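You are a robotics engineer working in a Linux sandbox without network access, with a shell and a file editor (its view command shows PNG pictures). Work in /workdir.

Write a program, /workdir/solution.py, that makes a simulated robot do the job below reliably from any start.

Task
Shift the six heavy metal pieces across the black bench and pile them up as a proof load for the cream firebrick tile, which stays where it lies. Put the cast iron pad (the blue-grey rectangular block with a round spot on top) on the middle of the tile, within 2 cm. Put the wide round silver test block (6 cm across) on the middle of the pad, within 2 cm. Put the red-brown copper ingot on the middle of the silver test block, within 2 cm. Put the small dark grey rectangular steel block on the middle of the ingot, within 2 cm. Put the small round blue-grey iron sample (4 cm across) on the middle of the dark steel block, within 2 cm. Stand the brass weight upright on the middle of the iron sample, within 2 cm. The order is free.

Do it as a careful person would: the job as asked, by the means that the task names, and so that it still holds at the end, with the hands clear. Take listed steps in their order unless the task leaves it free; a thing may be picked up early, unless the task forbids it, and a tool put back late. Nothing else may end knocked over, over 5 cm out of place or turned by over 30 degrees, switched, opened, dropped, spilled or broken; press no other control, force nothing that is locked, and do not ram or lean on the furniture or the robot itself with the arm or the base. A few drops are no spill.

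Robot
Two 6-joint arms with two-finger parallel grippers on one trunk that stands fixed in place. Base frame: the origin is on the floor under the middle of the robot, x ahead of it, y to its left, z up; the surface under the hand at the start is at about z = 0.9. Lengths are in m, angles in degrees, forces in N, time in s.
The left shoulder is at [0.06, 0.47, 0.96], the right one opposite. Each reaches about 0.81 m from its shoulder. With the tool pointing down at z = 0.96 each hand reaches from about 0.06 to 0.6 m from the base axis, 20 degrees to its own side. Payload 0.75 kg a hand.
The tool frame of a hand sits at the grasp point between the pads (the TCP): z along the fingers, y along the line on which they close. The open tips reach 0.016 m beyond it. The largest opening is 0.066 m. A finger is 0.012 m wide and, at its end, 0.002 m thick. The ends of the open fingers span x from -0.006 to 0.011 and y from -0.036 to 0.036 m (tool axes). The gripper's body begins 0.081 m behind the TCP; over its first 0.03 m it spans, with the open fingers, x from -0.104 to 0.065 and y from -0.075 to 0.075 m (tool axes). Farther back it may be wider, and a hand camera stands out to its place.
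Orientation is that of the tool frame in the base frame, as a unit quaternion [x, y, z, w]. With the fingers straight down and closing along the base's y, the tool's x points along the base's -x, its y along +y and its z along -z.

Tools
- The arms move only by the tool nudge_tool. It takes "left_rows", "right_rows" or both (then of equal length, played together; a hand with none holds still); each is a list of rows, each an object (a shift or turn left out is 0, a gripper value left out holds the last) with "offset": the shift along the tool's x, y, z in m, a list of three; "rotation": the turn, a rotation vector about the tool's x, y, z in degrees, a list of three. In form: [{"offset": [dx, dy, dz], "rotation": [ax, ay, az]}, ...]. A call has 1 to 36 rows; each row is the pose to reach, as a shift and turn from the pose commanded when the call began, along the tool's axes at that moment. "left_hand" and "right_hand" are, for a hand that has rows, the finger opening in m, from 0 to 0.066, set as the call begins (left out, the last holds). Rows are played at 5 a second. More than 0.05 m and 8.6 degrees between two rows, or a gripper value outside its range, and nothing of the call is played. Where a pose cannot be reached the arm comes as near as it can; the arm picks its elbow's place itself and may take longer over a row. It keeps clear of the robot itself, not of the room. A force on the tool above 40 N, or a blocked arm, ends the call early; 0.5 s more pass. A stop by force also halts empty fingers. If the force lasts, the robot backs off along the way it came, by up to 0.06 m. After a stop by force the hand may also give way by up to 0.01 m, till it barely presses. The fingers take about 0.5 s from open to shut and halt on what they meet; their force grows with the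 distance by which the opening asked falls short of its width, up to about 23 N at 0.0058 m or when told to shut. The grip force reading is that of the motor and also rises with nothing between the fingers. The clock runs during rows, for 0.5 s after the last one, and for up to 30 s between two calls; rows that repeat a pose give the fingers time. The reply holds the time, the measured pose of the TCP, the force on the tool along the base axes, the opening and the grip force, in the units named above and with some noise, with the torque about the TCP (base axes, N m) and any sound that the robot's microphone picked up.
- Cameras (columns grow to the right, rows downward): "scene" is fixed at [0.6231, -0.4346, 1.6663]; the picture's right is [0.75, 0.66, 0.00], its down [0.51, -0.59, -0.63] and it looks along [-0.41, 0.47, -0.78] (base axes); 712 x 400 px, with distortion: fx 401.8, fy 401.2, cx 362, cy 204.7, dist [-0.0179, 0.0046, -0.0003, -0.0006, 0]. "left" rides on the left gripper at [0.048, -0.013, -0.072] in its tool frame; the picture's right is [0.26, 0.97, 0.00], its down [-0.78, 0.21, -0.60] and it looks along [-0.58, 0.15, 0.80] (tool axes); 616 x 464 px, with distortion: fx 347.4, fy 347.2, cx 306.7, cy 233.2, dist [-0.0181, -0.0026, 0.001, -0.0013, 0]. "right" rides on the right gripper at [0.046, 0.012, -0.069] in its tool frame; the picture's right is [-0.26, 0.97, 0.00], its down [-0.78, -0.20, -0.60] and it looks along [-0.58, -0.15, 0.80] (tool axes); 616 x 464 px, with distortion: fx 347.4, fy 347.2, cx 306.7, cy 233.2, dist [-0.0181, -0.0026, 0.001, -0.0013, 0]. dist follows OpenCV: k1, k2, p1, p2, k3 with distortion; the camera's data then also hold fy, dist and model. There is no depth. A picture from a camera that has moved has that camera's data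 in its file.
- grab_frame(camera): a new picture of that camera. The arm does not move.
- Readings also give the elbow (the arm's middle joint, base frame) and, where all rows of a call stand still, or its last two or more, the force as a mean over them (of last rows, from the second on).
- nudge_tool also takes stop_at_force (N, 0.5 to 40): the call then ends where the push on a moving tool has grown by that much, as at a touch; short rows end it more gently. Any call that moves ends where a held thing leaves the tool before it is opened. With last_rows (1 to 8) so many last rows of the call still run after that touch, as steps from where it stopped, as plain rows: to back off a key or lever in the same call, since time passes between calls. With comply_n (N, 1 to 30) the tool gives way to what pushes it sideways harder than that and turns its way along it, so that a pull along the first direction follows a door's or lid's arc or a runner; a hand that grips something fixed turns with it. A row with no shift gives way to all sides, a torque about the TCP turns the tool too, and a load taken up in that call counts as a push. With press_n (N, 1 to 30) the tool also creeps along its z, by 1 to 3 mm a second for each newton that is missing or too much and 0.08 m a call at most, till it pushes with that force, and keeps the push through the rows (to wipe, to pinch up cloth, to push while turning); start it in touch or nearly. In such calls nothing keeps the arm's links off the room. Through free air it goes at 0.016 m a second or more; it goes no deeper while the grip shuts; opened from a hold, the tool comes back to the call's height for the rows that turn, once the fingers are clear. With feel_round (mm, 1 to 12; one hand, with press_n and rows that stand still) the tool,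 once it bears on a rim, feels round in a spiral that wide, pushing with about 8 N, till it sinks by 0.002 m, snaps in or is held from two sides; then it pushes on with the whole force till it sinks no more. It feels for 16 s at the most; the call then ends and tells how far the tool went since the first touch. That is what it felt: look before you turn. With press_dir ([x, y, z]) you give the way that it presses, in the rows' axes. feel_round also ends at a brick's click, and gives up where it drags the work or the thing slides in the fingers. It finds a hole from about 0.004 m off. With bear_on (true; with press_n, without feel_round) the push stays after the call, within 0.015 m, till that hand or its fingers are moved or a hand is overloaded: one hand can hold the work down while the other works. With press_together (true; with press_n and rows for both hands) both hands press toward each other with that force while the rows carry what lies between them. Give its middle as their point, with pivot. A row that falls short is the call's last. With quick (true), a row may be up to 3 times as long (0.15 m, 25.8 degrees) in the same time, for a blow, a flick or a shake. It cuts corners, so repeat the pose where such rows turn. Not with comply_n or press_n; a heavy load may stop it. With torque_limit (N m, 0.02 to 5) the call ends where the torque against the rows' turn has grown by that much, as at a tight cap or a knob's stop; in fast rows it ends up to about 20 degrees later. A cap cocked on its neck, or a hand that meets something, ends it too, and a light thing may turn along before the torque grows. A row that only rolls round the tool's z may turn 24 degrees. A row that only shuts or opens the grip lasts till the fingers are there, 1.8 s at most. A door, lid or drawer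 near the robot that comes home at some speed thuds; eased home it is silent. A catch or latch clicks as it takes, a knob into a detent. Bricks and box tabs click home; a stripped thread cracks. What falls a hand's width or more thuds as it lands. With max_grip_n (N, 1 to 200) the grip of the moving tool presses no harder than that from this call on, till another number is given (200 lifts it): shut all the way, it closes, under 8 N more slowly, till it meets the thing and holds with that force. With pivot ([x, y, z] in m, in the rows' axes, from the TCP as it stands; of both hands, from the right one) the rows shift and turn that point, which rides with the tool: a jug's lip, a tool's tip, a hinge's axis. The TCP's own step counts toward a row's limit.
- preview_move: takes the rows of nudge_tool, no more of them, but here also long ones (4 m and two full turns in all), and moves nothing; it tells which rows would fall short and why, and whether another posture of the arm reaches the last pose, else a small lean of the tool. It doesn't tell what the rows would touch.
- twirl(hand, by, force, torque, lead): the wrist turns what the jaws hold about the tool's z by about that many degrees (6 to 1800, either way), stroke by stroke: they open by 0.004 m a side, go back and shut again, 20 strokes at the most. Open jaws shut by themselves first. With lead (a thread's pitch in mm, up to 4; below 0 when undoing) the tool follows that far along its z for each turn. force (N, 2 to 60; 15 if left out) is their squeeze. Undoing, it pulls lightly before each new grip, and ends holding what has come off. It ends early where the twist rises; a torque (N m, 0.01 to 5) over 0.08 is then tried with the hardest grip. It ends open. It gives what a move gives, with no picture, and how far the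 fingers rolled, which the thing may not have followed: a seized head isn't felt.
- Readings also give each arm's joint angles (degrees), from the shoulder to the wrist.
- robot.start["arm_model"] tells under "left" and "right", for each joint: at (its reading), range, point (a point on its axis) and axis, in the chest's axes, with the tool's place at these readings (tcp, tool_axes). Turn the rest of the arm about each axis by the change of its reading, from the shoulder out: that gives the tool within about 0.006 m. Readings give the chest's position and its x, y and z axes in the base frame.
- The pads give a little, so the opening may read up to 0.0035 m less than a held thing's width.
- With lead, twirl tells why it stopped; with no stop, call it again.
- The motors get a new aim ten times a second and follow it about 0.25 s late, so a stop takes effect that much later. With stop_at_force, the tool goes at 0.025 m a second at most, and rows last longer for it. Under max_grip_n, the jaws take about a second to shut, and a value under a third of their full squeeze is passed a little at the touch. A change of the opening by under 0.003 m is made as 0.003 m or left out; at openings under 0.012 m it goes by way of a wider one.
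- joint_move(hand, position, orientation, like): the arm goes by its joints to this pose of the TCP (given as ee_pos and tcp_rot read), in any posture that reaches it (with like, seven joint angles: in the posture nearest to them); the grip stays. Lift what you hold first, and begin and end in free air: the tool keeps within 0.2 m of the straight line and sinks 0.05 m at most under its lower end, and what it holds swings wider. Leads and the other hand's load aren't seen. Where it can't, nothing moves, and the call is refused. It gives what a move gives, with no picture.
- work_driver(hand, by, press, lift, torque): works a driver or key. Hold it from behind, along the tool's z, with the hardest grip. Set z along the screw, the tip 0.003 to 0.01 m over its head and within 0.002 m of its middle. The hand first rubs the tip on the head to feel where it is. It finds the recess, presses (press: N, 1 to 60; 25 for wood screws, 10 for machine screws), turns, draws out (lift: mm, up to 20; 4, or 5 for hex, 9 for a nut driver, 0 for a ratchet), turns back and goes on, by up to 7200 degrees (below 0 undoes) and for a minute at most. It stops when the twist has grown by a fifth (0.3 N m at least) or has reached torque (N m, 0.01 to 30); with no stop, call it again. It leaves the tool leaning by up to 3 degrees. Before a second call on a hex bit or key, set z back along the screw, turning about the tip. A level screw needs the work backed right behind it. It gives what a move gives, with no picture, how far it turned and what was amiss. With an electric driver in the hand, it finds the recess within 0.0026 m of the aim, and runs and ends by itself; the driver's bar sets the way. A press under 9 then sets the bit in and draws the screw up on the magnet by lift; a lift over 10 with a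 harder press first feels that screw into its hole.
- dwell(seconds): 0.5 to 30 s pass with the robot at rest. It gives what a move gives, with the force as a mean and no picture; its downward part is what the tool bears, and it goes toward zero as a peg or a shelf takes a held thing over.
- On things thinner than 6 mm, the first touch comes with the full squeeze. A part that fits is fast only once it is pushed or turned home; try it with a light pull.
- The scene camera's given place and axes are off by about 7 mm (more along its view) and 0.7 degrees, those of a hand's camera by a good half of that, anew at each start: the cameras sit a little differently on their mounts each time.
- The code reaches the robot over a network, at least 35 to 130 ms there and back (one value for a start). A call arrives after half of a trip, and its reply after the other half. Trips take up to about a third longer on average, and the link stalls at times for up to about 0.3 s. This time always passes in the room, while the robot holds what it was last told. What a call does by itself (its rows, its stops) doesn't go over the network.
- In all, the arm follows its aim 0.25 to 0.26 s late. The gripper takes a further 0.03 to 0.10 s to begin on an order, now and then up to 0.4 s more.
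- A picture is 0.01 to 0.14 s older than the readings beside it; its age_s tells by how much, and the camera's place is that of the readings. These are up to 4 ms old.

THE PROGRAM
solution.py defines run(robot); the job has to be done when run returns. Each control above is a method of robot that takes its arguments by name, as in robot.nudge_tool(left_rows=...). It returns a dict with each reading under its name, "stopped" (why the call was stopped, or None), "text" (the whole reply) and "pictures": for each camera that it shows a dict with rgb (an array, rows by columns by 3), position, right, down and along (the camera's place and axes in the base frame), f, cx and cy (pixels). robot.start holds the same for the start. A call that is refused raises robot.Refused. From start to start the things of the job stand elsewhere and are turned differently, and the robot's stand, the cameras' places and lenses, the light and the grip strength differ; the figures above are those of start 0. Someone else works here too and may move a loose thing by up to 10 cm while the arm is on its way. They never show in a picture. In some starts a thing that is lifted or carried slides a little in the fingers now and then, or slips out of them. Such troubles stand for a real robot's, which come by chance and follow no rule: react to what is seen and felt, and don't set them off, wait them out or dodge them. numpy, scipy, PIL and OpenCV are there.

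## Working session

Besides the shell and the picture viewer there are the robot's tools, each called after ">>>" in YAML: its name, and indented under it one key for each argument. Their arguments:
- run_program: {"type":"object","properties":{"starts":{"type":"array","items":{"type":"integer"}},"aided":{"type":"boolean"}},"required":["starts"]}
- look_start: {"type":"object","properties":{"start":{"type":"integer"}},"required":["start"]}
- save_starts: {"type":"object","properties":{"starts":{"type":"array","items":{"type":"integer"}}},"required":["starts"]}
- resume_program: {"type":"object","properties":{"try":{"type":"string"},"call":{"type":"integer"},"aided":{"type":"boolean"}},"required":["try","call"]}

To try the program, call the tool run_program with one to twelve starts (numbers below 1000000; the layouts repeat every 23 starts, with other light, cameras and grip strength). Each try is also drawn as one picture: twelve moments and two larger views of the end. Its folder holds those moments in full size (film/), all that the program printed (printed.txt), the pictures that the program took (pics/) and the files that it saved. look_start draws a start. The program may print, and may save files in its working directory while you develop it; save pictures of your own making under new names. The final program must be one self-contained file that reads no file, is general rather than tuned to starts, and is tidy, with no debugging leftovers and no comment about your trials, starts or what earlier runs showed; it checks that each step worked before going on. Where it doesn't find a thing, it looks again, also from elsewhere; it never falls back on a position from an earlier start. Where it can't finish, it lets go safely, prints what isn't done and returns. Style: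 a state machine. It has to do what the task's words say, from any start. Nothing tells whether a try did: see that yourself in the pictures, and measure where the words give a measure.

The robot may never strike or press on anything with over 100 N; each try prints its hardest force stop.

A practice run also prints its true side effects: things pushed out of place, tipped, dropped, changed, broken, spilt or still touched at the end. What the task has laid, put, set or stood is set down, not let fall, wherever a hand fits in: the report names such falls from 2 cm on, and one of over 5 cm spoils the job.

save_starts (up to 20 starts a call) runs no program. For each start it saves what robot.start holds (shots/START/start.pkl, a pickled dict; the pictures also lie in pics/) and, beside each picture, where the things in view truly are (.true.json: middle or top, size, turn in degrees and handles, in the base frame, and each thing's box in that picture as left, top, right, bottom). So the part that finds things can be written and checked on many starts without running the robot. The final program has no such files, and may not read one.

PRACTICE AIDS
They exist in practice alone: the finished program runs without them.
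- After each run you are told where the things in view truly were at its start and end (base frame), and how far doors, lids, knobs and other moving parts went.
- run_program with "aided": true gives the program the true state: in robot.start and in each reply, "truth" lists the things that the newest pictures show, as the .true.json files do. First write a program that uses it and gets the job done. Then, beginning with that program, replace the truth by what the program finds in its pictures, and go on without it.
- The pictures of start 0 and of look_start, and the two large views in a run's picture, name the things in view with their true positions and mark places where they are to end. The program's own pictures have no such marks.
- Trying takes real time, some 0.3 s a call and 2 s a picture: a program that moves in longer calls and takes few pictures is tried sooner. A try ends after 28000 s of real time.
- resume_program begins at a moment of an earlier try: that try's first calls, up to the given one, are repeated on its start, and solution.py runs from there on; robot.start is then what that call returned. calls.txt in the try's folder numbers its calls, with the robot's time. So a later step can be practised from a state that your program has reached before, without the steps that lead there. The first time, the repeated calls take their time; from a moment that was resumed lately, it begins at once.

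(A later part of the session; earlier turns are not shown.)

View /workdir/dev/m1.png

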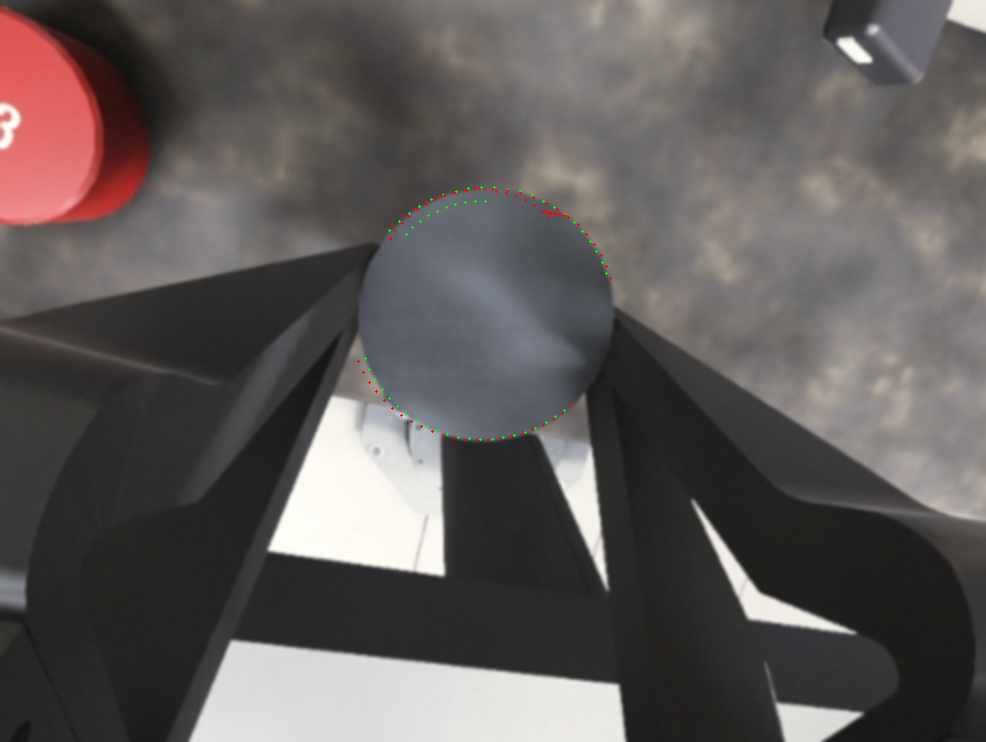

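```bash
cd /workdir && wc -l src/*.py && ls runs | tail -20 && cat src/1_geometry.py
```

```text
   389 src/1_geometry.py
   348 src/2_vision.py
   359 src/3_belief.py
   486 src/4_planning.py
   219 src/5_motion.py
   407 src/6_job.py
  2208 total
015_start12
015_start3
015_start5
015_start8
016_start12
017_start12
018_start11
018_start12
018_start14
018_start20
018_start21
018_start22
019_start10
019_start13
019_start15
019_start16
019_start17
019_start18
019_start19
019_start9
"""Pile six metal pieces on the firebrick tile with a two-armed robot.

The hand cameras measure the things by fitting their known outlines to the
edges in each picture. One Kalman filter turns these fits into the places of
the things and into the errors of the joint readings. A planner picks the arm,
the grip and a free path, and a state machine (class Job) does one piece after
the other, checking every step with the cameras and the readings.

Lengths are in metres and angles in radians. Poses are 4 x 4 matrices.
"""
import copy
from collections import Counter
from dataclasses import dataclass, replace
from enum import Enum, auto
from itertools import groupby, product

import cv2
import numpy as np
from scipy.sparse.csgraph import dijkstra
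from scipy.spatial.transform import Rotation

BENCH = 0.9
FULL_OPENING = 0.066
DEG = np.pi / 180
X, Y, Z = np.eye(3)


# ------------------------------------------------------------------ poses

def unit(vectors):
    length = np.linalg.norm(vectors, axis=-1, keepdims=True)
    return vectors / np.maximum(length, 1e-12)


def pose(position=(0, 0, 0), rotation=None):
    position = np.asarray(position, float)
    result = np.tile(np.eye(4), position.shape[:-1] + (1, 1))
    result[..., :3, 3] = position
    if rotation is not None:
        result[..., :3, :3] = rotation
    return result


def turn(axis, angle):
    """The pose, or poses, turned about a unit axis by the angle or angles."""
    cross = np.zeros((4, 4))
    cross[:3, :3] = np.cross(np.eye(3), axis)
    angle = np.asarray(angle, float)[..., None, None]
    return np.eye(4) + np.sin(angle) * cross + (1 - np.cos(angle)) * (cross @ cross)


def carried(frame, points):
    """Points of a frame, or of each of several frames, in its parent frame."""
    return points @ np.swapaxes(frame[..., :3, :3], -1, -2) + frame[..., None, :3, 3]


def shifted(frame, shift):
    return pose(shift) @ frame


def on_level(frame, level):
    return shifted(frame, (level - frame[2, 3]) * Z)


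def heading(frame):
    return np.arctan2(frame[1, 0], frame[0, 0])


def twisted(frame, twist):
    """The frame shifted by twist[:3] and turned in its place by twist[3:]."""
    rotation = Rotation.from_rotvec(twist[3:]).as_matrix()
    return pose(frame[:3, 3] + twist[:3], rotation @ frame[:3, :3])


def twist_between(first, second):
    rotation = Rotation.from_matrix(second[:3, :3] @ first[:3, :3].T)
    return np.r_[second[:3, 3] - first[:3, 3], rotation.as_rotvec()]


def gap_between(first, second):
    """The distance and the angle between two poses."""
    return np.linalg.norm(twist_between(first, second).reshape(2, 3), axis=1)


def line(first, second, step, step_angle):
    """Evenly spaced poses after the first, up to and with the second."""
    twist = twist_between(first, second)
    distance, angle = np.linalg.norm(twist.reshape(2, 3), axis=1)
    count = int(np.ceil(max(distance / step, angle / step_angle, 1)))
    twists = np.outer(np.arange(1, count + 1) / count, twist)
    rotations = Rotation.from_rotvec(twists[:, 3:]).as_matrix() @ first[:3, :3]
    return pose(first[:3, 3] + twists[:, :3], rotations)


def pointing_down(yaw, tilt):
    """A tool that points down, leant about the line on which it closes."""
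    return turn(Z, yaw) @ np.diag([-1.0, 1.0, -1.0, 1.0]) @ turn(Y, tilt)


def lever(offset):
    """The matrix that refers a twist to a point which lies offset further."""
    result = np.eye(6)
    result[:3, 3:] = np.cross(offset, np.eye(3))
    return result


# ------------------------------------------------------------------ solids
# A convex solid is an array of planes (outward normal, offset), so that the
# largest of their values at a point tells how far outside the point lies.

def box(low, high):
    return np.r_[np.c_[np.eye(3), -np.array(high)], np.c_[-np.eye(3), low]]


def prism(radius, bottom, top, sides=20):
    angles = np.arange(sides) * 2 * np.pi / sides
    walls = np.c_[np.cos(angles), np.sin(angles), 0 * angles, 0 * angles - radius]
    return np.r_[walls, [[0, 0, 1, -top], [0, 0, -1, bottom]]]


def placed(solid, frame):
    return solid @ np.linalg.inv(frame)


def hidden(eye, points, solids):
    """Which of the points lie behind or in one of the solids, from the eye."""
    result = np.zeros(len(points), bool)
    for solid in solids:
        at_eye = solid[:, :3] @ eye + solid[:, 3]
        slope = (points - eye) @ solid[:, :3].T
        crossing = -at_eye / np.where(np.abs(slope) < 1e-9, 1e-9, slope)
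        enters = np.where(slope <= -1e-9, crossing, 0).max(axis=1)
        leaves = np.where(slope > -1e-9, crossing, 1).min(axis=1)
        result |= np.maximum(enters, 0) < np.minimum(leaves, 1)
    return result


@dataclass(frozen=True)
class Part:
    """A block or an upright cylinder, centred on z. Its edges are rounded by
    the bevel; the rim of its foot lies the taper inside that of its top."""
    length: float
    width: float
    bottom: float
    top: float
    bevel: float
    round: bool = False
    taper: float = 0.0

    def solid(self, shrink=0.0):
        length, width = self.length / 2 - shrink, self.width / 2 - shrink
        if self.round:
            return prism(length, self.bottom + shrink, self.top - shrink)
        return box((-length, -width, self.bottom + shrink), (length, width, self.top - shrink))

    def rim(self, step):
        """Points round the part's plan, and the outward normals there."""
        if self.round:
            count = max(12, int(np.pi * self.length / step))
            angles = np.arange(count) * 2 * np.pi / count
            normals = np.c_[np.cos(angles), np.sin(angles), 0 * angles]
            return normals * self.length / 2, normals
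        points, normals = [], []
        for normal in (X, Y, -X, -Y):
            depth, span = (self.length, self.width) if normal[0] else (self.width, self.length)
            count = max(2, int(span / step))
            along = ((np.arange(count) + 1) / (count + 1) - 0.5) * (span - 2 * self.bevel)
            points.append(normal * depth / 2 + np.outer(along, np.cross(Z, normal)))
            normals.append(np.tile(normal, (count, 1)))
        return np.vstack(points), np.vstack(normals)

    def uprights(self, eye):
        """The upright edges: a point of each, and the normals beside it."""
        if not self.round:
            return [((a * self.length / 2, b * self.width / 2, 0), a * X, b * Y)
                    for a in (-1, 1) for b in (-1, 1)]
        distance = np.hypot(*eye[:2])
        if distance < 0.65 * self.length:
            return []
        spread = np.arccos(self.length / 2 / distance)
        result = []
        for angle in np.arctan2(eye[1], eye[0]) + np.array([-spread, spread]):
            out = turn(Z, angle)[:3, 0]
            side = np.cross(Z, out)
            corner = out * (self.length / 2 + 0.414 * self.bevel)
            result.append((corner, unit(out + side), unit(out - side)))
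        return result

    def edges(self, eye, step):
        """Points on the edges that the eye sees, the edges' directions there,
        and which of the points lie on the contour."""
        rim, normals = self.rim(step)
        up = np.tile(Z, (len(rim), 1))
        groups = [(rim + self.top * Z, normals, up), (rim + self.bottom * Z, normals, -up)]
        count = max(2, int((self.top - self.bottom) / step))
        heights = np.linspace(self.bottom, self.top, count + 2)[1:-1]
        for corner, one, other in self.uprights(eye):
            groups.append((corner + np.outer(heights, Z),
                           np.tile(one, (count, 1)), np.tile(other, (count, 1))))
        sharp, one, other = (np.vstack(column) for column in zip(*groups))
        sharp[:, :2] *= 1 - 2 * self.taper / self.length * (self.top - sharp[:, 2:]) / (self.top - self.bottom)
        tangents = np.cross(one, other)
        core = sharp - self.bevel * (one + other)
        sight = eye - core
        one_seen, other_seen = (one * sight).sum(1) > 0, (other * sight).sum(1) > 0
        outward = unit(np.cross(tangents, sight))
        outward *= np.sign((outward * (one + other)).sum(1))[:, None]
        contour = one_seen != other_seen
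        points = core + self.bevel * np.where(contour[:, None], outward, unit(one + other))
        seen = one_seen | other_seen
        return points[seen], tangents[seen], contour[seen]


def cylinder(diameter, bottom, top, bevel, taper=0.0):
    return Part(diameter, diameter, bottom, top, bevel, True, taper)


@dataclass(frozen=True)
class Kind:
    """What a loose thing looks like. Its frame is in the middle of its foot."""
    name: str
    parts: tuple
    colour: str
    mass: float = 0.0
    grip_height: float = 0.012

    @property
    def body(self):
        return self.parts[0]

    @property
    def height(self):
        return self.parts[-1].top

    def hull(self):
        """Points all round the thing, for checking what it would touch."""
        points = [[[0, 0, 0], [0, 0, self.height]]]
        for part in self.parts:
            rim = part.rim(0.012)[0]
            if not part.round:
                rim = np.r_[rim, [corner for corner, _, _ in part.uprights(None)]]
            points += [rim + part.bottom * Z, rim + part.top * Z]
        return np.vstack(points)


TILE = Kind("firebrick tile", (Part(0.114, 0.076, 0, 0.032, 0.0029),), "cream")
PAD = Kind("cast iron pad", (Part(0.070, 0.050, 0, 0.020, 0.0025),), "blue-grey", 0.50)
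TEST_BLOCK = Kind("silver test block", (cylinder(0.060, 0, 0.015, 0.0017),), "silver", 0.33)
INGOT = Kind("copper ingot", (Part(0.080, 0.036, 0, 0.022, 0.0046),), "red-brown", 0.55)
STEEL = Kind("steel block", (Part(0.050, 0.036, 0, 0.025, 0.0008),), "dark grey", 0.35)
SAMPLE = Kind("iron sample", (cylinder(0.0423, 0, 0.018, 0.0005, 0.0021),), "blue-grey", 0.18)
WEIGHT = Kind("brass weight", (cylinder(0.0405, 0, 0.0403, 0.0008), cylinder(0.0247, 0.050, 0.059, 0.0021)),
              "brass", 0.50, 0.028)
MOUNT = Kind("specimen mount", (cylinder(0.038, 0, 0.020, 0.0018),), "red")
PILE = (TILE, PAD, TEST_BLOCK, INGOT, STEEL, SAMPLE, WEIGHT)

# The fixed things are given from the middle of the microscope's front foot line.
BLUE_BUTTON = np.array([-0.007, -0.012, 0.046])
RED_SWITCH = np.array([-0.007, -0.060, 0.041])
BENCH_FRONT, BENCH_RIGHT = -0.118, -0.400


def fixtures():
    """The microscope with its controls, the dryer and the monitor."""
    head = np.r_[box((0, -0.09, 0), (0.132, 0.09, 0.182)),
                 [[-0.924, 0, 0.382, -0.0363], [0.952, 0, 0.306, -0.1547]]]
    eyepieces = [placed(prism(0.017, 0, 0.108, 8), pose((0.058, y, 0.175)) @ turn(Y, -38 * DEG))
                 for y in (-0.0325, 0.0325)]
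    lamp_knob = placed(prism(0.0145, 0, 0.025, 8), pose((0, 0.05, 0.04)) @ turn(Y, -90 * DEG))
    return [head, *eyepieces, lamp_knob,
            box((0.13, -0.09, 0), (0.42, 0.09, 0.09)),
            box((0.30, -0.09, 0.09), (0.42, 0.09, 0.19)),
            box((0.13, -0.115, 0.185), (0.36, 0.115, 0.205)),
            box((0.03, 0.09, 0.085), (0.10, 0.165, 0.16)),
            box((-0.012, -0.022, 0.036), (0, -0.002, 0.056)),
            box((-0.013, -0.07, 0.026), (0, -0.05, 0.056)),
            box((0.05, -0.118, 0.028), (0.09, -0.09, 0.068)),
            box((0.05, 0.235, 0), (0.30, 0.70, 0.12)),
            box((0.36, -0.28, 0), (0.48, -0.04, 0.22))]


# ------------------------------------------------------------------ the robot

# Sections through a finger, in the tool frame: z, least and most x, and how
# far its inner and outer faces lie outside the opening.
FINGER = np.array([[0.0148, -0.002, 0.011, 0.000, 0.0024], [0.008, -0.004, 0.012, 0.000, 0.005],
                   [0.000, -0.007, 0.013, 0.001, 0.008], [-0.010, -0.011, 0.016, 0.002, 0.013],
                   [-0.022, -0.016, 0.020, 0.003, 0.019], [-0.036, -0.022, 0.026, 0.005, 0.025],
                   [-0.050, -0.026, 0.030, 0.006, 0.029], [-0.066, -0.020, 0.020, 0.006, 0.029]])
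# Spheres (x, y, z, radius) round the rail, both cameras and the wrist.
HAND_BODY = np.array(
    [[x, y, -0.092, 0.018] for x in (-0.007, 0.007) for y in (-0.06, -0.03, 0, 0.03, 0.06)]
    + [sphere for y in (-0.011, 0.011) for sphere in (
        [-0.100, y, -0.113, 0.020], [-0.080, y, -0.123, 0.021], [0.051, y, -0.082, 0.016])]
    + [[-0.032, 0, -0.105, 0.022], [-0.050, 0, -0.125, 0.018], [0, 0, -0.12, 0.028],
       [0, 0, -0.15, 0.037], [0, 0, -0.175, 0.037], [0, 0, -0.2, 0.037]])
GRIP_POINT = np.array([0.003, 0, 0.008])


def finger_gap(opening):
    """The true gap between the fingertips at a reading of the opening."""
    return max(0.0, 1.058 * (opening - 0.003))


def hand_spheres(opening):
    spheres = []
    for z, least, most, inner, outer in FINGER:
        radius = (outer - inner) / 2
        y = finger_gap(opening) / 2 + inner + radius
        for x in np.linspace(least + radius, most - radius, 3):
            spheres += [[x, y, z, radius], [x, -y, z, radius]]
    return np.r_[spheres, HAND_BODY]


class Arm:
    """An arm's kinematics. Its joints are counted as swing, shoulder pitch,
    elbow bend, forearm roll, wrist pitch and tool roll; all are zero with the
    arm stretched out along x."""
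    AXES = (Z, -Y, Y, X, Y, X)
    LOWEST = np.array([-170, 13, 21, -110, 12, -168]) * DEG
    HIGHEST = np.array([170, 150, 150, 110, 120, 168]) * DEG
    FLANGE = turn(Y, 90 * DEG)

    def __init__(self, model, chest):
        points = np.array(model["point"]) + chest
        self.shoulder = points[1]
        corners = [points[1], points[3], points[5], np.array(model["tcp"]) + chest]
        self.upper, self.fore, self.hand = np.linalg.norm(np.diff(corners, axis=0), axis=1)
        self.strength = 11.4

    def frames(self, joints):
        """The frames of the six joints, and last that of the tool."""
        frame, result = pose(self.shoulder), []
        for index, reach in enumerate((0, 0, self.upper, 0, self.fore, 0)):
            frame = frame @ pose(reach * X) @ turn(self.AXES[index], joints[..., index])
            result.append(frame)
        return result + [frame @ pose(self.hand * X) @ self.FLANGE]

    def tool(self, joints):
        return self.frames(joints)[-1]

    def solve(self, tool):
        """The joints for one or many tool poses, with the elbow up."""
        wrist = tool[..., :3, 3] - self.hand * tool[..., :3, 2] - self.shoulder
        swing = np.arctan2(wrist[..., 1], wrist[..., 0])
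        cosine = ((wrist ** 2).sum(-1) - self.upper ** 2 - self.fore ** 2) / (2 * self.upper * self.fore)
        bend = np.arccos(np.clip(cosine, -1, 1))
        pitch = (np.arctan2(wrist[..., 2], np.hypot(wrist[..., 0], wrist[..., 1]))
                 + np.arctan2(self.fore * np.sin(bend), self.upper + self.fore * np.cos(bend)))
        rest = turn(Y, pitch - bend) @ turn(Z, -swing) @ tool @ self.FLANGE.T
        return np.stack([swing, pitch, bend,
                         np.arctan2(rest[..., 1, 0], -rest[..., 2, 0]),
                         np.arccos(np.clip(rest[..., 0, 0], -1, 1)),
                         np.arctan2(rest[..., 0, 1], rest[..., 0, 2])], axis=-1)

    def room(self, joints):
        """How far the joints are from the nearest limit; below zero beyond it."""
        return np.minimum(joints - self.LOWEST, self.HIGHEST - joints).min(axis=-1)

    def jacobian(self, joints, point):
        """The twist at a point that rides on the tool, for each joint's turn."""
        frames = np.array(self.frames(joints)[:6])
        axes = np.einsum("jab,jb->ja", frames[:, :3, :3], self.AXES)
        return np.c_[np.cross(axes, point - frames[:, :3, 3]), axes].T

    def torques(self, joints, load):
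        """The weight's torque on each joint: that of the arm, that of the load."""
        frames = np.stack(self.frames(joints), axis=-3)
        axes = np.einsum("...jab,jb->...ja", frames[..., :6, :3, :3], self.AXES)
        pivots = frames[..., :6, :3, 3]
        links = np.array([[0, 0.33, 0.67, 0, 0, 0], [0, 0, 0.35, 0, 0.65, 0]]) @ pivots
        hand_and_load = carried(frames[..., 6, :, :], np.array([[-0.02, 0, -0.105], [0, 0, 0]]))
        centres = np.concatenate([links, hand_and_load], axis=-2)
        weights = -9.81 * np.array([0.8, 0.73, 0.7, load])
        borne = np.arange(6) <= np.array([1, 2, 5, 5])[:, None]
        moments = np.cross(centres[..., None, :] - pivots[..., None, :, :], Z) * weights[:, None, None]
        each = (moments * axes[..., None, :, :]).sum(-1) * borne
        return each[..., :3, :].sum(-2), each[..., 3, :]

    def burden(self, joints, load):
        """The torque of all that weighs on the shoulder. Beyond its strength it can't rise."""
        return -sum(self.torques(joints, load))[..., 1]

    def link_spheres(self, joints):
        """Centres of spheres along the upper arm and the forearm."""
        frames = self.frames(joints)
        return np.concatenate([carried(frames[1], np.outer([0.5, 0.75, 1], self.upper * X)),
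                               carried(frames[2], np.outer([0.2, 0.4, 0.55, 0.7, 0.85], self.fore * X))],
                              axis=-2)
```

```bash
cd /workdir && cat src/2_vision.py
```

```text
# ------------------------------------------------------------------ pictures

# Bounds on log(red / green), log(blue / green) and the mean level of a top
# face, and the share of it that must be evenly lit.
COLOURS = {"cream": ((-0.20, -0.30, 70), (0.22, 0.22, 256), 0.65),
           "silver": ((-0.20, -0.22, 70), (0.20, 0.25, 256), 0.65),
           "blue-grey": ((-0.28, -0.10, 65), (0.12, 0.32, 256), 0.65),
           "dark grey": ((-0.18, -0.28, 35), (0.22, 0.14, 215), 0.65),
           "red-brown": ((0.35, -1.00, 25), (0.98, -0.18, 220), 0.5),
           "brass": ((-0.08, -1.60, 30), (0.42, -0.33, 230), 0.25),
           "red": ((0.40, -0.30, 25), (2.50, 0.30, 220), 0.5)}
WORK_AREA = np.array([[0.2, -0.55], [0.82, 0.5]])
CELL = 0.002
DIRECTIONS = 12


@dataclass
class Fit:
    """A model laid on a picture, as a twist from where it was expected."""
    frame: np.ndarray
    twist: np.ndarray
    expected: np.ndarray
    spread: np.ndarray
    top_match: float = 1.0
    contour_match: float = 1.0
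    share: float = 1.0

    @property
    def match(self):
        return max(self.top_match, self.contour_match)

    @property
    def both(self):
        return (self.top_match + self.contour_match) / 2

    @property
    def surprise(self):
        return self.twist @ np.linalg.solve(self.expected, self.twist)


@dataclass
class Outline:
    """The points of a model's edges that show in a view. Off the contour a
    rounded edge may seem to lie anywhere within the slack."""
    points: np.ndarray
    tangents: np.ndarray
    on_top: np.ndarray
    on_contour: np.ndarray
    share: float = 1.0
    slack: float = 0.0


class View:
    """One picture, freed of distortion, and the joint readings it was taken at."""

    def __init__(self, picture, joints):
        self.joints = joints
        self.focal = np.array([picture["f"], picture.get("fy", picture["f"])])
        self.centre = np.array([picture["cx"], picture["cy"]])
        rgb = np.asarray(picture["rgb"], np.float32)
        self.size = np.array(rgb.shape[1::-1])
        matrix = np.r_[np.c_[np.diag(self.focal), self.centre], [Z]]
        maps = cv2.initUndistortRectifyMap(matrix, np.array(picture.get("dist", np.zeros(5)), float),
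                                           None, matrix, rgb.shape[1::-1], cv2.CV_32FC1)
        rgb = cv2.remap(rgb, *maps, cv2.INTER_LINEAR, borderMode=cv2.BORDER_REPLICATE)
        self.image = cv2.GaussianBlur(rgb, (0, 0), 0.7)
        axes = np.array([picture["right"], picture["down"], picture["along"]]).T
        self.reported = pose(picture["position"], Rotation.from_matrix(axes).as_matrix())
        self.camera = self.reported
        self.covered = np.zeros(rgb.shape[:2], np.uint8)
        self.edge_list = None

    @property
    def eye(self):
        return self.camera[:3, 3]

    def pixels(self, points):
        local = (points - self.eye) @ self.camera[:3, :3]
        return local[..., :2] / np.maximum(local[..., 2:], 0.003) * self.focal + self.centre

    def rays(self, pixels):
        flat = (pixels - self.centre) / self.focal
        return unit(np.c_[flat, np.ones(len(flat))] @ self.camera[:3, :3].T)

    def at_height(self, pixels, height):
        rays = self.rays(pixels)
        return self.eye + rays * (height - self.eye[2]) / np.minimum(rays[:, 2:], -0.02)

    def cover_fingers(self, tool, opening):
        for side in (-1, 1):
            corners = np.array([[x, side * (finger_gap(opening) / 2 + y), z]
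                                for z, *section in FINGER for x in section[:2] for y in section[2:]])
            outline = cv2.convexHull(self.pixels(carried(tool, corners)).astype(np.int32))
            cv2.fillConvexPoly(self.covered, outline, 1)
        self.covered = cv2.dilate(self.covered, np.ones((7, 7), np.uint8))

    def shows(self, points, blockers=()):
        pixels = self.pixels(points)
        inside = ((pixels > 4) & (pixels < self.size - 5)).all(-1)
        inside &= (points - self.eye) @ self.camera[:3, 2] > 0.02
        cells = np.where(inside[..., None], pixels, 0).astype(int)
        inside &= self.covered[cells[..., 1], cells[..., 0]] == 0
        if len(blockers) and inside.any():
            inside[inside] = ~hidden(self.eye, points[inside], blockers)
        return inside

    def colours(self, pixels):
        pixels = pixels.astype(np.float32)
        return cv2.remap(self.image, pixels[..., 0], pixels[..., 1], cv2.INTER_LINEAR,
                         borderMode=cv2.BORDER_REPLICATE)

    def top_colours(self, kind, frame, blockers):
        rim, normals = kind.body.rim(0.004)
        points = carried(frame, 0.95 * rim - (kind.body.bevel + 0.0025) * normals + kind.body.top * Z)
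        points = points[self.shows(points, blockers)]
        return self.colours(self.pixels(points)[None])[0] + 1 if len(points) > 2 else None

    def has_colour(self, kind, frame, blockers=()):
        """Whether the thing's top, as far as it shows, evenly has the kind's colour."""
        colours = self.top_colours(kind, frame, blockers)
        if colours is None:
            return False
        red, green, blue = middle = np.median(colours, axis=0)
        found = np.array([np.log(red / green), np.log(blue / green), middle.mean()])
        least, most, evenness = COLOURS[kind.colour]
        even = np.linalg.norm(colours - middle, axis=1) < 0.33 * np.linalg.norm(middle)
        return bool(((found >= least) & (found <= most)).all() and even.mean() > evenness)

    def stands_out(self, kind, frame, blockers, on_bench):
        """Whether most of the thing's surround differs from its top. The bench is darker."""
        outline = self.outline_of(kind, blockers)(frame)
        pixels = self.pixels(outline.points[outline.on_contour])
        middle = self.pixels(frame[:3, 3] + kind.height / 2 * Z)
        around = self.colours((pixels + 7 * unit(pixels - middle))[None])[0]
        top = np.median(self.top_colours(kind, frame, blockers), axis=0)
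        if on_bench and kind not in (INGOT, WEIGHT, MOUNT):
            return (around.max(axis=1) < 0.85 * top.max()).mean() > 0.7
        return (np.linalg.norm(around - top, axis=1) > 0.07 * np.linalg.norm(top)).mean() > 0.8

    def edges_across(self, pixels, normals, reach):
        """The offsets and slopes of the edges on short lines through the pixels.
        A thin line, with the same colour on both sides, is no edge."""
        steps = np.arange(-reach - 4, reach + 4.01, 0.5)
        across = pixels[:, None] + steps[:, None] * normals[:, None]
        along = 1.5 * normals[:, None, ::-1] * [1, -1]
        profile = sum(self.colours(across + k * along) for k in (-1, 0, 1)) / 3
        slope = np.linalg.norm(profile[:, 8:-6] - profile[:, 6:-8], axis=2) / np.sqrt(3)
        contrast = np.linalg.norm(profile[:, 16:] - profile[:, :-16], axis=2) / np.sqrt(3)
        before, here, after = slope[:, :-2], slope[:, 1:-1], slope[:, 2:]
        peak = (here > before) & (here >= after)
        offsets = steps[8:-8] + 0.25 * (before - after) / np.minimum(before - 2 * here + after, -1e-6)
        return np.where(peak, offsets, 0), np.minimum(here, contrast / 2.5) * peak

    def fit(self, outline, frame, expected, start=None, reach=None):
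        """Lay an outline on the picture's edges.

        The outline is a function of the model's frame. Expected is the covariance
        of the twist from the frame to the truth. The matches are the shares of
        the top rim and of the contour that have found an edge.
        """
        twist = np.zeros(6) if start is None else twist_between(frame, start)
        stiffness = np.linalg.inv(expected)
        fine_passes = 0
        while fine_passes < 2:
            current = twisted(frame, twist)
            shown = outline(current)
            points, tangents = shown.points, shown.tangents
            if shown.on_top.sum() < 8 or shown.on_contour.sum() < 8:
                return None
            pixels = self.pixels(points)
            normals = unit(self.pixels(points + 1e-4 * tangents) - pixels)[:, ::-1] * [1, -1]
            depth = (points - self.eye) @ self.camera[:3, 2]
            pull = np.c_[normals * self.focal, -(normals * (pixels - self.centre)).sum(1)]
            pull = pull @ self.camera[:3, :3].T / depth[:, None]
            jacobian = np.c_[pull, np.cross(points - current[:3, 3], pull)]
            slack = ~shown.on_contour * shown.slack * self.focal[0] / depth
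            if reach is None:
                blur = np.sqrt(((jacobian @ expected) * jacobian).sum(1).mean())
                reach = int(np.clip(2.5 * blur + 2, 5, 20))
            offsets, slopes = self.edges_across(pixels, normals, reach)
            strength = slopes ** 2 / (slopes ** 2 + 25)
            step = np.zeros(6)
            for width in reach * np.array([0.5, 0.45, 0.4, 0.35, 0.3]):
                likely = strength * np.exp(-0.5 * ((offsets - (jacobian @ step)[:, None]) / width) ** 2)
                total = likely.sum(1)
                target = (likely * offsets).sum(1) / np.maximum(total, 1e-9)
                weight = total / (total + 0.25) / (max(2.0, width ** 2) + 4 * slack ** 2)
                information = stiffness + jacobian.T @ (jacobian * weight[:, None])
                step = np.linalg.solve(information, jacobian.T @ (weight * target) - stiffness @ twist)
            twist = twist + step
            fine_passes += reach <= 3
            reach = max(3, int(reach * 0.6))
        offsets, slopes = self.edges_across(pixels, normals, 6)
        close = np.abs(offsets - (jacobian @ step)[:, None]) < 1.1 + slack[:, None]
        matched = np.clip((slopes * close).max(1) / 2 - 0.75, 0, 1)
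        return Fit(twisted(frame, twist), twist, expected, np.linalg.inv(information),
                   matched[shown.on_top].mean(), matched[shown.on_contour].mean(), shown.share)

    def outline_of(self, kind, blockers):
        """The kind's outline as a function of its frame."""
        def outline(frame):
            eye = carried(np.linalg.inv(frame), self.eye[None])[0]
            step = np.clip(np.linalg.norm(eye) / 70, 0.002, 0.004)
            groups = []
            for part in kind.parts:
                points, tangents, contour = part.edges(eye, step)
                top = (points[:, 2] > part.top - 1.3 * part.bevel) & (np.abs(tangents[:, 2]) < 0.5)
                free = ~hidden(eye, points, [other.solid(-0.001) for other in kind.parts
                                             if other.bottom > part.bottom])
                groups.append((points[free], tangents[free], top[free], contour[free]))
            points, tangents, top, contour = (np.concatenate(column) for column in zip(*groups))
            points, tangents = carried(frame, points), tangents @ frame[:3, :3].T
            shown = self.shows(points, blockers)
            return Outline(points[shown], tangents[shown], top[shown], contour[shown],
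                           (shown & top).sum() / max(top.sum(), 1), 0.5 * kind.body.bevel)
        return outline

    def edge_points(self):
        """All edge pixels, with a step along each edge and its strength."""
        if self.edge_list is None:
            slopes = np.stack([cv2.Sobel(self.image, -1, *order) / 8 for order in ((1, 0), (0, 1))], -1)
            channel = np.linalg.norm(slopes, axis=-1).argmax(-1)
            slopes = np.take_along_axis(slopes, channel[..., None, None], 2)[:, :, 0]
            scaled = (16 * slopes).astype(np.int16)
            ridge = cv2.Canny(scaled[..., 0].copy(), scaled[..., 1].copy(), 32, 48, L2gradient=True)
            rows, columns = np.nonzero((ridge > 0) & (self.covered == 0))
            slopes = slopes[rows, columns]
            self.edge_list = (np.c_[columns, rows], unit(slopes)[:, ::-1] * [1, -1],
                              np.clip(np.linalg.norm(slopes, axis=1) / 4 - 0.4, 0, 1))
        return self.edge_list

    def candidates(self, kind, level, area):
        """Scores and frames where the kind's top rim fits, its foot on that level."""
        height = level + kind.body.top
        margin = int(kind.body.length / CELL * 0.62) + 1
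        origin = area[0] - margin * CELL
        shape = ((area[1] - area[0]) / CELL).astype(int)
        padded = shape + 2 * margin

        pixels, along, strength = self.edge_points()
        points = self.at_height(pixels, height)[:, :2]
        along = self.at_height(pixels + along, height)[:, :2] - points
        cells = np.round((points - origin) / CELL).astype(int)
        inside = ((cells >= 0) & (cells < padded)).all(1)
        sector = np.arctan2(along[inside, 1], along[inside, 0]) / np.pi * DIRECTIONS
        maps = np.zeros((DIRECTIONS, *padded), np.float32)
        for nearest in (np.floor(sector), np.ceil(sector)):
            np.maximum.at(maps, (nearest.astype(int) % DIRECTIONS, *cells[inside].T), strength[inside])
        grid = np.stack([*np.indices(padded), np.zeros(padded)], -1) * CELL + [*origin, height]
        unseen = 0.3 * ~self.shows(grid)
        maps = [np.maximum(cv2.GaussianBlur(cv2.dilate(layer, np.ones((3, 3))), (0, 0), 0.7), unseen)
                .astype(np.float32) for layer in maps]

        rim, normals = kind.body.rim((kind.body.length + kind.body.width) / 16)
        turns = 1 if kind.body.round else int(np.pi * kind.body.length / 0.008)
        yaws = np.arange(turns) * np.pi / turns
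        scores = np.zeros((turns, *shape), np.float32)
        for score, yaw in zip(scores, yaws):
            offsets = np.round(carried(turn(Z, yaw), rim)[:, :2] / CELL).astype(int) + margin
            sectors = (np.arctan2(normals[:, 1], normals[:, 0]) + yaw + np.pi / 2) / np.pi * DIRECTIONS
            for (row, column), sector in zip(offsets, np.round(sectors).astype(int) % DIRECTIONS):
                score += maps[sector][row:row + shape[0], column:column + shape[1]]
        best = scores.max(0) / len(rim)
        found = []
        for cell in np.argwhere((best >= cv2.dilate(best, np.ones((7, 7)))) & (best > 0.5)):
            yaw = yaws[scores[:, cell[0], cell[1]].argmax()]
            frame = pose([*(area[0] + cell * CELL), level]) @ turn(Z, yaw)
            if self.has_colour(kind, frame):
                found.append((float(best[cell[0], cell[1]]), frame))
        return found

    def blue_buttons(self):
        """Pixels of the blue spots that have a red switch to their right."""
        red, green, blue = np.moveaxis(self.image + 8, -1, 0)
        mask = (blue > 1.8 * red) & (blue > 1.15 * green) & (blue > 70) & (self.covered == 0)
        _, _, stats, centres = cv2.connectedComponentsWithStats(mask.astype(np.uint8))
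        result = []
        for area, pixel in zip(stats[1:, cv2.CC_STAT_AREA], centres[1:]):
            point = self.at_height(pixel[None], BENCH + BLUE_BUTTON[2])[0]
            size = np.sqrt(area) * np.linalg.norm(point - self.eye) / self.focal[0]
            around = np.mgrid[0:1, -2:3, -2:3].reshape(3, -1).T * 0.004
            switch = self.colours(self.pixels(point - BLUE_BUTTON + RED_SWITCH + around)[None])[0] + 8
            whole = self.shows(point + 2.5 * around[[0, 4, 20, 24]] * 0.6).all()
            if whole and 0.009 < size < 0.024 and (switch[:, 0] > 1.9 * switch[:, 1]).mean() > 0.15:
                result.append(pixel)
        return result


def fit_held(view, tool, kind, grip):
    """The grip as the picture shows it, or None. A held thing may have slid
    between the fingers, or turned about the line on which they close."""
    frame = tool @ np.linalg.inv(grip)
    point = carried(tool, GRIP_POINT[None])[0]
    axes = lever(frame[:3, 3] - point) @ np.kron(np.eye(2), tool[:3, :3])
    outline = view.outline_of(kind, ())
    best = None
    for doubt, slides, angles in ((1, [0], [0]), (3, [0, 0.005, 0.01], [0, -9, 9, -18, 18])):
        deviations = [0.002 * doubt, 0.001, 0.002 * doubt, 1.2 * DEG, 3 * doubt * DEG, 1.5 * DEG]
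        expected = axes @ np.diag(deviations) ** 2 @ axes.T
        for slide, angle in product(slides, angles):
            start = pose(point - slide * Z) @ turn(tool[:3, 1], angle * DEG) @ pose(-point) @ frame
            fit = view.fit(outline, frame, expected, start, 12)
            if fit and fit.surprise < 30 and (best is None or fit.both > best.both):
                best = fit
        if best and best.match > 0.8 and best.both > 0.7:
            return np.linalg.inv(best.frame) @ tool
    return None


def finger_edges():
    """Points and tangents on the edges of the open fingers that a hand camera sees."""
    near_tip, far_tip = (0.0108, 0.0333, 0.016), (-0.0014, 0.0330, 0.0155)
    points, tangents = [], []
    for start, end, count in ((near_tip, far_tip, 8), (far_tip, (-0.0175, 0.0374, -0.030), 24),
                              ((0.0086, 0.0361, 0.014), (0.014, 0.047, -0.012), 20)):
        for mirror in ((1, 1, 1), (1, -1, 1)):
            points.append(np.linspace(start, end, count + 2)[1:-1] * mirror)
            tangents.append(np.tile(unit(np.subtract(end, start)) * mirror, (count, 1)))
    return np.vstack(points), np.vstack(tangents)


def fit_fingers(view, mount):
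    """How the open fingers lie to the camera, as a twist in the camera's axes
    from where the nominal mount has them. The view's pose is the identity."""
    points, tangents = finger_edges()
    points, tangents = carried(np.linalg.inv(mount), points), tangents @ mount[:3, :3]
    pixels = view.pixels(points)
    normals = unit(view.pixels(points + 1e-4 * tangents) - pixels)[:, ::-1] * [1, -1]
    slopes = np.stack([cv2.Sobel(view.image, -1, *order) / 8 for order in ((1, 0), (0, 1))], -1)
    shifts = np.mgrid[-0.0105:0.0106:0.00075, -0.0105:0.0106:0.00075, -0.027:0.0271:0.0015].reshape(3, -1).T
    scores, maps = np.zeros(len(shifts)), {}
    for point, normal in zip(points, normals):
        sector = int(round(np.arctan2(normal[1], normal[0]) / np.pi * DIRECTIONS)) % DIRECTIONS
        if sector not in maps:
            across = np.linalg.norm(slopes @ normal, axis=-1)
            along = np.linalg.norm(slopes @ (normal[::-1] * [1, -1]), axis=-1)
            maps[sector] = cv2.GaussianBlur(np.clip((across - 1.5 * along - 2) / 10, 0, 1), (0, 0), 2)
        cells = np.clip(np.round(view.pixels(point + shifts)), 0, view.size - 1).astype(int)
        scores += maps[sector][cells[:, 1], cells[:, 0]]

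    def outline(frame):
        every = np.ones(len(points), bool)
        return Outline(carried(frame, points), tangents @ frame[:3, :3].T, every, every)

    expected = np.diag(np.array([0.004, 0.004, 0.009, 0.005, 0.005, 0.005]) ** 2)
    return view.fit(outline, np.eye(4), expected, pose(shifts[scores.argmax()]), reach=7)
```

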